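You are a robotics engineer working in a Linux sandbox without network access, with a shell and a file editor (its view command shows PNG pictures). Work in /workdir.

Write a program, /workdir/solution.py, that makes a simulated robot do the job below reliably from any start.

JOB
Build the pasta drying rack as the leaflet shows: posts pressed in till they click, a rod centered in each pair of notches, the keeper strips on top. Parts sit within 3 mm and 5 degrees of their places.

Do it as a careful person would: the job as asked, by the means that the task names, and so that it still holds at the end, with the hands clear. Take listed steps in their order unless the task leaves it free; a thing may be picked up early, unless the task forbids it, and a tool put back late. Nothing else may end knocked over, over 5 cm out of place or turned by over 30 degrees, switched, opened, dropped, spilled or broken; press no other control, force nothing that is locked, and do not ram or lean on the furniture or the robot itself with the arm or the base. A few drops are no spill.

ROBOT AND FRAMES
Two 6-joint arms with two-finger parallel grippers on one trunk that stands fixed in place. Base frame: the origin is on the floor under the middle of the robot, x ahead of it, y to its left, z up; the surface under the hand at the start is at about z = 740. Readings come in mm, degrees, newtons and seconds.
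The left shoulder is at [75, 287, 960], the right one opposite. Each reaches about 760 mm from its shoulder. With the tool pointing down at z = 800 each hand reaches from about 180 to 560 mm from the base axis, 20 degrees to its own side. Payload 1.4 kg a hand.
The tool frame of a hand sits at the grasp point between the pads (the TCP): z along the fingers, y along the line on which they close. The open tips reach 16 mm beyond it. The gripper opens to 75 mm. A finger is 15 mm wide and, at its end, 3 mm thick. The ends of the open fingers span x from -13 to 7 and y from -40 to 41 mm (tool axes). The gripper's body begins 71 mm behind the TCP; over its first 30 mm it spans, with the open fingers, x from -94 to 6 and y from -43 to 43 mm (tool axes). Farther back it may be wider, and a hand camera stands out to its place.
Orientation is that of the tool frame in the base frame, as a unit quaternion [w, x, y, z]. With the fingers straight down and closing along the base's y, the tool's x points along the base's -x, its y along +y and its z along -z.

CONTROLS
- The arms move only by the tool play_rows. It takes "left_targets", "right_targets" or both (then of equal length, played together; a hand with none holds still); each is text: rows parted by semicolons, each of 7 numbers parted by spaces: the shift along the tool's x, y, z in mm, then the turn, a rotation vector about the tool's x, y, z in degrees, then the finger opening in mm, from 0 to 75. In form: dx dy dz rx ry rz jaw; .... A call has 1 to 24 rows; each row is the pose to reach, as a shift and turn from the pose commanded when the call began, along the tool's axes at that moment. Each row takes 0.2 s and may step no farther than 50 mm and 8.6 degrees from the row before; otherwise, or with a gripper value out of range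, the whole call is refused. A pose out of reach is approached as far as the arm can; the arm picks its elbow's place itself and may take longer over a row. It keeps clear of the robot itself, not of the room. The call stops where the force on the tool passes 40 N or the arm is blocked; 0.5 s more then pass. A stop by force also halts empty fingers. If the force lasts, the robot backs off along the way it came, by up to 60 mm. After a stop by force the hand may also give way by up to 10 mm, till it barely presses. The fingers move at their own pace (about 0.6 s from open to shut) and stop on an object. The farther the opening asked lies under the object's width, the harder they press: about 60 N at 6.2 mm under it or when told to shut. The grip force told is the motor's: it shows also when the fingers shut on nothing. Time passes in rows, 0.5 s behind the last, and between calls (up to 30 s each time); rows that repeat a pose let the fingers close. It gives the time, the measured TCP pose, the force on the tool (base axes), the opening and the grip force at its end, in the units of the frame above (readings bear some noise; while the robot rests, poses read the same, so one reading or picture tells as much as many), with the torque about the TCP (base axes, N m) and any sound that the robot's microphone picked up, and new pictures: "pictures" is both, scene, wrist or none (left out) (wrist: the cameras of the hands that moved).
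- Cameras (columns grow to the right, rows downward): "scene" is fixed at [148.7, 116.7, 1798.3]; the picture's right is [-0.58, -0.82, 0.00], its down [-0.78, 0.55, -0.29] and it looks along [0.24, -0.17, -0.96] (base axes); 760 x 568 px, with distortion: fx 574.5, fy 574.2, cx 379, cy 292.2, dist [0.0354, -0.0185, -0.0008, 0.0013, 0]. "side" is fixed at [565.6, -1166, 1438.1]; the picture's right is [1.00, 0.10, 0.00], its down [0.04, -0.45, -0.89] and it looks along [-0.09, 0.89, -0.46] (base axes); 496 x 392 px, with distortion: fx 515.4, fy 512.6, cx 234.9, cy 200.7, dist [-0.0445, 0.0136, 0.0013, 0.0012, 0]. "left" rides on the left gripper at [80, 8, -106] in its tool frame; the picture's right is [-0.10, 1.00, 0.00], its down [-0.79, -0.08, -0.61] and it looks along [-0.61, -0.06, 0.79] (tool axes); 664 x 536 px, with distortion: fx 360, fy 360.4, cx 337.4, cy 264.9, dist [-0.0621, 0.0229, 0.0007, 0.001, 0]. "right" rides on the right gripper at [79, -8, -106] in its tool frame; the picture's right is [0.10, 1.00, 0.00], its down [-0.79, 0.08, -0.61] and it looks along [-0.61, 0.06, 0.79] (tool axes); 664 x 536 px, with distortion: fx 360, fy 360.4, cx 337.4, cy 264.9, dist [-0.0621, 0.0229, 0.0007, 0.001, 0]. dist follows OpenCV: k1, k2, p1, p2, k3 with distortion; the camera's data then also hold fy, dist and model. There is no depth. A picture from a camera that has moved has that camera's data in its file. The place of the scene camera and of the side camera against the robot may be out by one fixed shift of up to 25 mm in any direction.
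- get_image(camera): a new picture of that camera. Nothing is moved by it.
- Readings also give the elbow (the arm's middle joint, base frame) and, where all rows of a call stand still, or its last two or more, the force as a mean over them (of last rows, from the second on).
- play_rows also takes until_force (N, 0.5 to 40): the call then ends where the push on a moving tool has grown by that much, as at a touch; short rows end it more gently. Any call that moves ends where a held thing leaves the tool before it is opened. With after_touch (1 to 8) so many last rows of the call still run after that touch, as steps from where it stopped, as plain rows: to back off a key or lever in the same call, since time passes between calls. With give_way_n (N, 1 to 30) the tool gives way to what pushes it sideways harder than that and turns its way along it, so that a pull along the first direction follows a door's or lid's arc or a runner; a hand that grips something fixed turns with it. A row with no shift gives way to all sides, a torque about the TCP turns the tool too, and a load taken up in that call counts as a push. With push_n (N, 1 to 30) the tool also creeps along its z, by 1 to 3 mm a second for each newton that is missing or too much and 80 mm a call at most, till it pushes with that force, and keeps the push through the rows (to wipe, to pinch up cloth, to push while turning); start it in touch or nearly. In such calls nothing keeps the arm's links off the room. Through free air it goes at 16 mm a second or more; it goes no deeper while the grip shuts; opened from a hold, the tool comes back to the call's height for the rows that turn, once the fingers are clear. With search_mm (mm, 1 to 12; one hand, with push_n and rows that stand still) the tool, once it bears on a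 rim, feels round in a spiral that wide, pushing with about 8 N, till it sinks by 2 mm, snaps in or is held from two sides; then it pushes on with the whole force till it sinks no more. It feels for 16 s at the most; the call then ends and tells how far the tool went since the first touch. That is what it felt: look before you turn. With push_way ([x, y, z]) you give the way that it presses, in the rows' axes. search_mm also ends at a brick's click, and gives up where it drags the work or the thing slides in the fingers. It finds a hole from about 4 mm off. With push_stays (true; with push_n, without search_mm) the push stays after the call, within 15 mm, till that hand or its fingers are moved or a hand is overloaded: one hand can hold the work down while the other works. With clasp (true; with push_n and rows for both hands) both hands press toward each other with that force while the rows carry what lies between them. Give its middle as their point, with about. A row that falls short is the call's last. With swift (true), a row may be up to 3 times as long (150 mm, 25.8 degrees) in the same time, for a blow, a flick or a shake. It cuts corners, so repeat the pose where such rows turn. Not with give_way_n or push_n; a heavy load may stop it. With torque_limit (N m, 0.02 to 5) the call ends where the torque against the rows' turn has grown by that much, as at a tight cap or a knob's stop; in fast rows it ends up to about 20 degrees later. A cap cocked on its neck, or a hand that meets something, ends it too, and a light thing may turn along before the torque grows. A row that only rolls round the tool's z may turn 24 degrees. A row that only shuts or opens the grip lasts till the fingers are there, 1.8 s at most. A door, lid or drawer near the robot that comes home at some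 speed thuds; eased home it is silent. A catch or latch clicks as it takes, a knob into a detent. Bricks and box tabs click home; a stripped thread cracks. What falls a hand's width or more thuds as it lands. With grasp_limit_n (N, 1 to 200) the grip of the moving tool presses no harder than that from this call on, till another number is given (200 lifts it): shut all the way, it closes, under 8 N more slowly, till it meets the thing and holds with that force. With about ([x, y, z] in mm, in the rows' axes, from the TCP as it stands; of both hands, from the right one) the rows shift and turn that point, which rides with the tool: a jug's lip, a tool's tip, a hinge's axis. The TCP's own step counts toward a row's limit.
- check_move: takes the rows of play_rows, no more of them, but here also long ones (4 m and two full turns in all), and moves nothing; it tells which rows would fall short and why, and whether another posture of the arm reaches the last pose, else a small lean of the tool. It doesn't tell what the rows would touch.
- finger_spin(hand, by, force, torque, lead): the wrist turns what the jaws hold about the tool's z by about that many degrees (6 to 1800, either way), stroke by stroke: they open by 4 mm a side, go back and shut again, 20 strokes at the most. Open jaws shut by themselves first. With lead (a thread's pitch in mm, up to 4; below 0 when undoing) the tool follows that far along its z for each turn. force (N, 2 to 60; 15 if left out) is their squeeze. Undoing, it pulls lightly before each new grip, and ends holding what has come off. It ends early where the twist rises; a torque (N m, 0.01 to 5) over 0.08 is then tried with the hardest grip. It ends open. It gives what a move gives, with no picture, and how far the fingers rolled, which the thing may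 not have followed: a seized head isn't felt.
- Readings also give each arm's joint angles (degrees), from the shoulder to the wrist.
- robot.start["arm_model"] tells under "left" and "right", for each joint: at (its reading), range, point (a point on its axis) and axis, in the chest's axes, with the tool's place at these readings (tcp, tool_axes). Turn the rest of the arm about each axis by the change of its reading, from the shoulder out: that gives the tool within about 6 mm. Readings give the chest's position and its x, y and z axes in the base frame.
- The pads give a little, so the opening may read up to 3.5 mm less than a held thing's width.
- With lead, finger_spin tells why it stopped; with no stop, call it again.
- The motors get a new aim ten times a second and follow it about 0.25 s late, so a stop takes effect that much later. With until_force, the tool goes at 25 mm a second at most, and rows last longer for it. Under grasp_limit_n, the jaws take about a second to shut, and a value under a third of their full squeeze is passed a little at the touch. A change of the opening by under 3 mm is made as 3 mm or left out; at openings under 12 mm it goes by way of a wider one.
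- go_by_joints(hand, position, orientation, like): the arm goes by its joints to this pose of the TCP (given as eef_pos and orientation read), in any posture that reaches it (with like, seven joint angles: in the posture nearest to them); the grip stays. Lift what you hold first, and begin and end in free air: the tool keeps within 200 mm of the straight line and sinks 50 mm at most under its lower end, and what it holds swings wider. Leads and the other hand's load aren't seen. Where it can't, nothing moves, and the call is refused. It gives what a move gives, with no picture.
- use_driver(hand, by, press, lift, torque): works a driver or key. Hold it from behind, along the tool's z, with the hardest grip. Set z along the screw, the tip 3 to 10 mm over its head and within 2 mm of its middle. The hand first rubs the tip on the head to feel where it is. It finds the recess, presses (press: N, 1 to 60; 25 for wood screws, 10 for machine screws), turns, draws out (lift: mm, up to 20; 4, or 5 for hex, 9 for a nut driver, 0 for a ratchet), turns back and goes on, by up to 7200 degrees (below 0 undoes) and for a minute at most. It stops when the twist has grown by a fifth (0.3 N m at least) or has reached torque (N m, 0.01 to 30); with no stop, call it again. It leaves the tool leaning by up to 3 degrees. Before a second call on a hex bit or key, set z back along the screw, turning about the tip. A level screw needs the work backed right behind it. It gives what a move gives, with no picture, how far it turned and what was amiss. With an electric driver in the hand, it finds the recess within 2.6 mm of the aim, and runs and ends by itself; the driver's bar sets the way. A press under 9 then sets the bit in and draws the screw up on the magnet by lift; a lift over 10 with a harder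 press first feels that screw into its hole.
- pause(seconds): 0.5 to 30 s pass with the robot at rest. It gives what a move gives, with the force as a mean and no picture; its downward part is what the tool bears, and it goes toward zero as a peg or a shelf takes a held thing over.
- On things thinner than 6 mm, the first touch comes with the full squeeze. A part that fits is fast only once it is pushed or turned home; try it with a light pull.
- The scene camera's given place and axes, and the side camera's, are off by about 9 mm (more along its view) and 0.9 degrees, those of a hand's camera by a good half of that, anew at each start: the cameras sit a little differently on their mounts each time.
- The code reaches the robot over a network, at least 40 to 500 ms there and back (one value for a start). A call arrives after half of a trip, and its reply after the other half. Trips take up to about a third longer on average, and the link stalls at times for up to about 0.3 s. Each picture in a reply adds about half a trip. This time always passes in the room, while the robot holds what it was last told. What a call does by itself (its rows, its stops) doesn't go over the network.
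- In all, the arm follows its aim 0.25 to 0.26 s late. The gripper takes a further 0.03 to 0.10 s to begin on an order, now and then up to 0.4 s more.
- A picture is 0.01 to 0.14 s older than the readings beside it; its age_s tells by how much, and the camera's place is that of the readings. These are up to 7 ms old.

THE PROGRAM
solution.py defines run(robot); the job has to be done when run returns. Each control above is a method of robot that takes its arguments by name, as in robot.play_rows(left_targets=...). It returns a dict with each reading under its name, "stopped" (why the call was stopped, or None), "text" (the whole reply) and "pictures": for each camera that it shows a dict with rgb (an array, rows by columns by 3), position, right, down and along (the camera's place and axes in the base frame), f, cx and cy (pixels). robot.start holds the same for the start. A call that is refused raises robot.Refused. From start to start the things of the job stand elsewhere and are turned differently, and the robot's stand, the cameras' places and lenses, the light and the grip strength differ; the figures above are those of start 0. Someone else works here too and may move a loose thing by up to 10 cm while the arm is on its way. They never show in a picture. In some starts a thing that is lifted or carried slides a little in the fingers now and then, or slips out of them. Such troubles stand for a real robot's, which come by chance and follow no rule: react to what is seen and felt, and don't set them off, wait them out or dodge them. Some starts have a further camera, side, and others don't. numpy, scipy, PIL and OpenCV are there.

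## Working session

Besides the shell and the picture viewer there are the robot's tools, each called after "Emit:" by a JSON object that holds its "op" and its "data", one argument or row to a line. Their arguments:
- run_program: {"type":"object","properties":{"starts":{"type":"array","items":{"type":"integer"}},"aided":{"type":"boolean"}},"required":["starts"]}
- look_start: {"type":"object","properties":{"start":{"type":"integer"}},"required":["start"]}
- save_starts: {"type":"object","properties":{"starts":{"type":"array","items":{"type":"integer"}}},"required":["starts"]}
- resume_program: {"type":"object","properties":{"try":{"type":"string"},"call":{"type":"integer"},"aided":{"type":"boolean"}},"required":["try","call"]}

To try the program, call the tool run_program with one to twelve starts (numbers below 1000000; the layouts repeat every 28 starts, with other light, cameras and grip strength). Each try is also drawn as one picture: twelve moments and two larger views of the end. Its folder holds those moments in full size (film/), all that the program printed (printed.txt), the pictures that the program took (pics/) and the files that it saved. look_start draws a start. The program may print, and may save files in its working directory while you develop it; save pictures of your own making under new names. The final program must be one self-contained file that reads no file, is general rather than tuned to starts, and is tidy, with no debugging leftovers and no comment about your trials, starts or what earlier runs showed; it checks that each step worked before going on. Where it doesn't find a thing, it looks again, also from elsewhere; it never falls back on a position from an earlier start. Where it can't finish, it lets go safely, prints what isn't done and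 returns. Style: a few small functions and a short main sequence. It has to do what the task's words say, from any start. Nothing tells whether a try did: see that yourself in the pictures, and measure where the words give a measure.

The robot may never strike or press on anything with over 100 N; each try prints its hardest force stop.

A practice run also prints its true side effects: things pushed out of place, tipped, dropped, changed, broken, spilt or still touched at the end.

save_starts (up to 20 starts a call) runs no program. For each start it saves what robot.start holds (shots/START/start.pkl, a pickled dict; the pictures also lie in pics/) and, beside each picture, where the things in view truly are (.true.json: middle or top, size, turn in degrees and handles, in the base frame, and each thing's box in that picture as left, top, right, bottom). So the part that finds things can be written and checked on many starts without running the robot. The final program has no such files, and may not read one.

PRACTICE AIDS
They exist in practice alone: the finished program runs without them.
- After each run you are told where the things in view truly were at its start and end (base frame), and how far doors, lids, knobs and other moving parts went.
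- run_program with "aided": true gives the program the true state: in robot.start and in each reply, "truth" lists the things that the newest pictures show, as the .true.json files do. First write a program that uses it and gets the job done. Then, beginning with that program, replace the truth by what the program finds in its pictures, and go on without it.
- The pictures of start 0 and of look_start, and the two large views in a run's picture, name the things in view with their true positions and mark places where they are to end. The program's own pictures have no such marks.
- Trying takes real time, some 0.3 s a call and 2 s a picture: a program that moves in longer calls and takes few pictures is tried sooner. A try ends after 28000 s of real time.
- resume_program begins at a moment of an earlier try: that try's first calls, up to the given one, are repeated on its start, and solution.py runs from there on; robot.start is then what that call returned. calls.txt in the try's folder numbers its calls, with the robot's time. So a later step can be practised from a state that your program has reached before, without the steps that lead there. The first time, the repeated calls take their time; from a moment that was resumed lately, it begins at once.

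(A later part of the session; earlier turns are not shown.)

```bash
cd /workdir; grep -v '\]   ' runs/027_start150/dev.txt | cut -c1-220 | head -60
```

```text
[34 93] fill post [160.  62.] left 3.1 [175.   0.   0.] [-0.57  0.   -0.82] t 92.6
[64 132] fill post [-160.   62.] right 1.1 [175.   0.   0.] [-0.87  0.   -0.5 ] t 132.3
[102 197] press left 11.5 40.89956723636156 [-0.94  0.17 -0.3 ]
[119 224] press left 16.1 28.537840808705514 [-0.91 -0.4   0.14]
[135 254] berth [453.03 176.27] [350.   186.27] 95.50347955156924 90.50347960973505 2.888224589027148 19.352738745761094 [ 182. -439.  878.  758.]
[135 254] aside rail right 0.9 [ 458.13 -347.01  751.  ] 3.3 [-20.51   0.     9.68] [ 0.42  0.   -0.91]
[157 296] aside rail left 0.6 [371.02 456.91 775.06] 4.6 [-16.    0.    7.8] [ 0.  0. -1.]
[178 333] pull [(np.float64(4.2), array([50.,  0.,  0.]), array([-0.57,  0.77,  0.28])), (np.float64(3.8), array([50.,  0.,  0.]), array([-0.5 ,  0.66, -0.56]))]
[215 394] pulled [-0.56 -0.53  0.18 -0.01 -0.05 -0.64]
[215 394] fill post [160. -62.] left 3.7 [175.   0.   0.] [-0.5   0.   -0.87] t 393.9
[247 452] fill post [-160.  -62.] right 1.2 [175.   0.   0.] [-0.82  0.   -0.57] t 451.5
[287 519] press left 12.9 36.45893785013563 [-0.94 -0.12 -0.32]
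[304 543] press left 16.1 28.757182023836435 [-0.91 -0.42  0.07]
[319 567] fill rail [  0. -62.] left 7.1 [-40.28   0.     9.2 ] [-0.64  0.   -0.77] t 567.1
[349 610] fill rail [ 0. 62.] right 3.6 [-55.72   0.     9.2 ] [ 0.64  0.   -0.77] t 609.9
[389 677] fill: the base has moved
[437 832] fill rail [ 0. 62.] right 1.7 [-54.58   0.37  12.3 ] [ 0.55  0.   -0.84] t 831.9
[442 840] fill: the base has moved
[482 954] fill rail [ 0. 62.] right 0.5 [-57.05   0.2   13.04] [ 0.65 -0.01 -0.76] t 954.5
[488 970] fill: the base has moved
[524 1071] fill rail [ 0. 62.] right 0.2 [-57.27   0.06  13.39] [ 0.72 -0.   -0.7 ] t 1071.4
[530 1085] fill: the base has moved
[566 1188] fill rail [ 0. 62.] right 0.1 [-57.95   0.09  13.98] [ 0.75  0.   -0.66] t 1188.4
[571 1199] fill: the base has moved
[606 1303] fill rail [ 0. 62.] right 0.1 [-58.15   0.1   13.86] [ 0.76  0.01 -0.65] t 1303.4
[613 1318] fill: the base has moved
[646 1414] fill rail [ 0. 62.] right 0.1 [-58.14   0.05  14.11] [ 0.76  0.   -0.65] t 1414.5
[652 1426] fill: the base has moved
```

View /workdir/runs/027_start150/film.png

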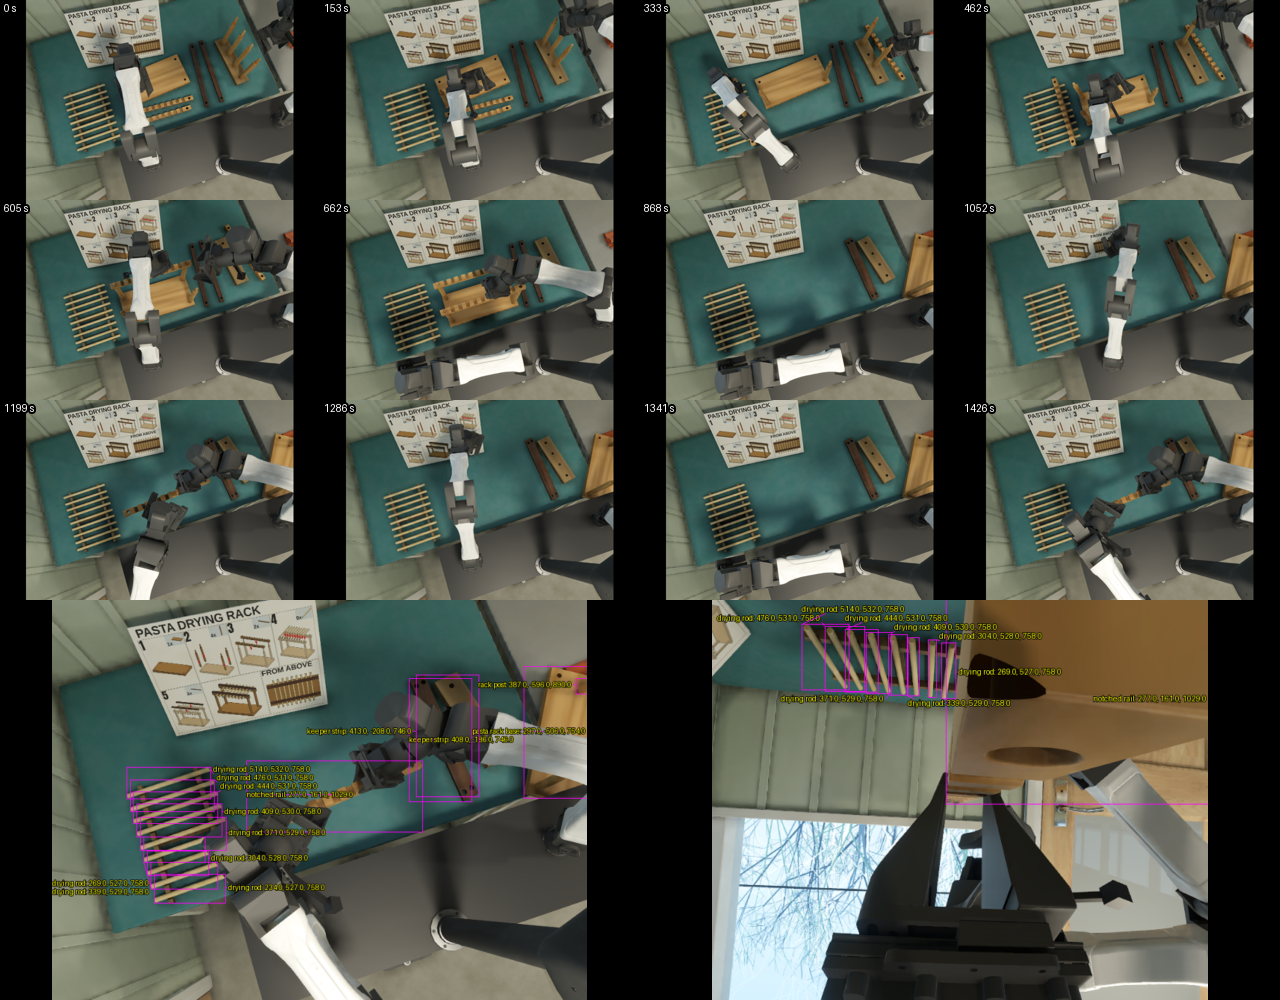

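```bash
cd /workdir; ls -ld --time-style=full-iso runs/027_*/{printed.txt,log.pkl,film.png} runs/026_*/printed.txt | awk '{print $7,$9}'; awk -F'[][ ]' '$2>=349 && $2<=400' runs/027_start150/dev.txt | cut -c1-200 | head -90
```

```text
05:00:45.634114403 runs/026_start148/printed.txt
05:00:35.891913697 runs/026_start149/printed.txt
05:59:20.068176992 runs/026_start150/printed.txt
05:39:06.398867119 runs/026_start151/printed.txt
04:56:58.270414992 runs/026_start152/printed.txt
05:00:23.127522527 runs/026_start153/printed.txt
05:00:13.502113048 runs/026_start154/printed.txt
04:54:42.070099068 runs/026_start155/printed.txt
05:01:15.566115665 runs/026_start156/printed.txt
05:04:33.666273836 runs/026_start157/printed.txt
05:01:56.298348508 runs/026_start158/printed.txt
05:01:19.483176646 runs/026_start159/printed.txt
00:00:00.000000000 runs/027_start150/film.png
08:30:06.914644217 runs/027_start150/log.pkl
08:30:06.914644217 runs/027_start150/printed.txt
00:00:00.000000000 runs/027_start151/film.png
08:24:23.886629748 runs/027_start151/log.pkl
08:24:23.890629749 runs/027_start151/printed.txt
00:00:00.000000000 runs/027_start157/film.png
08:19:59.114618581 runs/027_start157/log.pkl
08:19:59.118618581 runs/027_start157/printed.txt
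[349 610]   refit 0 rail [395. 502.] [366. 463.] [ True  True]
[349 610]   sits rail 0.58 0.07 True
[349 610] fill rail [ 0. 62.] right 3.6 [-55.72   0.     9.2 ] [ 0.64  0.   -0.77] t 609.9
[349 610]   watch left None inf
[354 625]   refit 0 rail [312. 378.] [305. 323.] [ True  True]
[355 628]    aimed 28 [ 1.65  1.13 -0.11 -0.3   0.32 -0.01] [-3.   0.7  2.7] [-15.87  16.26  58.12 -19.49  16.3  -21.75] [-0.   -0.03 -0.02 -0.17 -0.08  0.06]
[356 629]    aimed 18 [ 0.65  0.39 -0.61 -0.13 -0.02  0.05] [-3.2  0.1  2.6] [-15.37  18.96  57.25 -21.82  15.98 -21.16] [ 0.03  0.02 -0.08 -0.17 -0.14  0.07]
[357 630]    aimed 0 [ 0.82  0.17  0.59 -0.14 -0.06 -0.01] [-1.9 -0.6  1.7] [-14.34  24.36  55.06 -25.3   15.41 -20.35] [ 0.05 -0.05 -0.1  -0.08 -0.2   0.1 ]
[357 630]   grasp miss [ 0.82  0.17  0.59 -0.14 -0.06 -0.01]
[358 631]   shut [ 0.8   0.33  0.61 -0.15 -0.06  0.08] 21.6
[361 633]   refit 0 rail [191. 378.] [186. 324.] [ True  True]
[361 633]   in hand [-55.99  -0.04   8.13] [ 0.64 -0.   -0.76] 21.6
[366 642]   refit 0 rail [191. 559.] [175. 512.] [ True  True]
[366 642]   in hand [-55.97   0.02   8.28] [ 0.65 -0.   -0.76] 21.6
[369 648]   over [ 0.3  45.28] [-0.04  0.04  0.01]
[370 650]   down 33 [ 0.5  33.85] [3.6 4.9 2.3]
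[371 652]   down -1.5 [ 0.7  13.28] [2.6 2.  4.5]
[372 654]   down 60 [ 2.79 31.7 ] [ -5.2  -6.1 -12.9]
[375 654]   refit 0 rail [185. 550.] [150. 512.] [ True  True]
[375 654]   in hand [-56.12  -0.04  11.51] [ 0.65  0.   -0.76] 21.6
[377 659]   over [ 8.13 31.66] [ 2.31  4.29 -0.22]
[378 661]   down 60 [13.8  45.01] [ -4.7  -6.1 -15.2]
[378 661]   watch left 0 35.6
[381 661]   refit 0 rail [195. 565.] [128. 329.] [ True False]
[381 661]   refit 1 rail [206. 560.] [176. 328.] [ True False]
[381 661]   refit 2 rail [202. 559.] [160. 327.] [ True False]
[381 661]   refit 3 rail [201. 559.] [172. 332.] [ True False]
[381 661]   in hand [-55.23   0.15  11.91] [ 0.58  0.   -0.81] 21.6
[385 676]   over [ 6.24 36.32] [2.01 3.04 0.1 ]
[386 677]   down 60 [ 8.49 48.16] [ -5.3  -6.1 -15. ]
[389 677]   refit 0 rail [205. 561.] [173. 316.] [ True False]
[389 677]   refit 1 rail [203. 552.] [173. 309.] [ True False]
[389 677]   refit 2 rail [203. 552.] [173. 307.] [ True False]
[389 677]   refit 3 rail [170. 553.] [139. 309.] [ True False]
[389 677]   in hand [-54.57   0.37  12.29] [ 0.55  0.   -0.84] 21.3
[389 677] fill: the base has moved
[396 696]   gone? holder 70 6
[396 696]   gone? strip 92 0
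[396 696]   watch left 90 17.6
[399 706]   refit 0 strip [198. 369.] [0. 0.] [False False]
[399 706]   refit 1 strip [190. 369.] [0. 0.] [False False]
[399 706]   refit 2 strip [198. 369.] [0. 0.] [False False]
[399 706]   refit 3 strip [190. 369.] [0. 0.] [False False]
[399 706]   examined strip False 107 0 [416.19 -73.11 745.76] [-0.99  0.12  0.  ] [ 0. -0.  1.]
[399 706]   gone? strip 98 0
[399 706]   watch left 149 15.3
```

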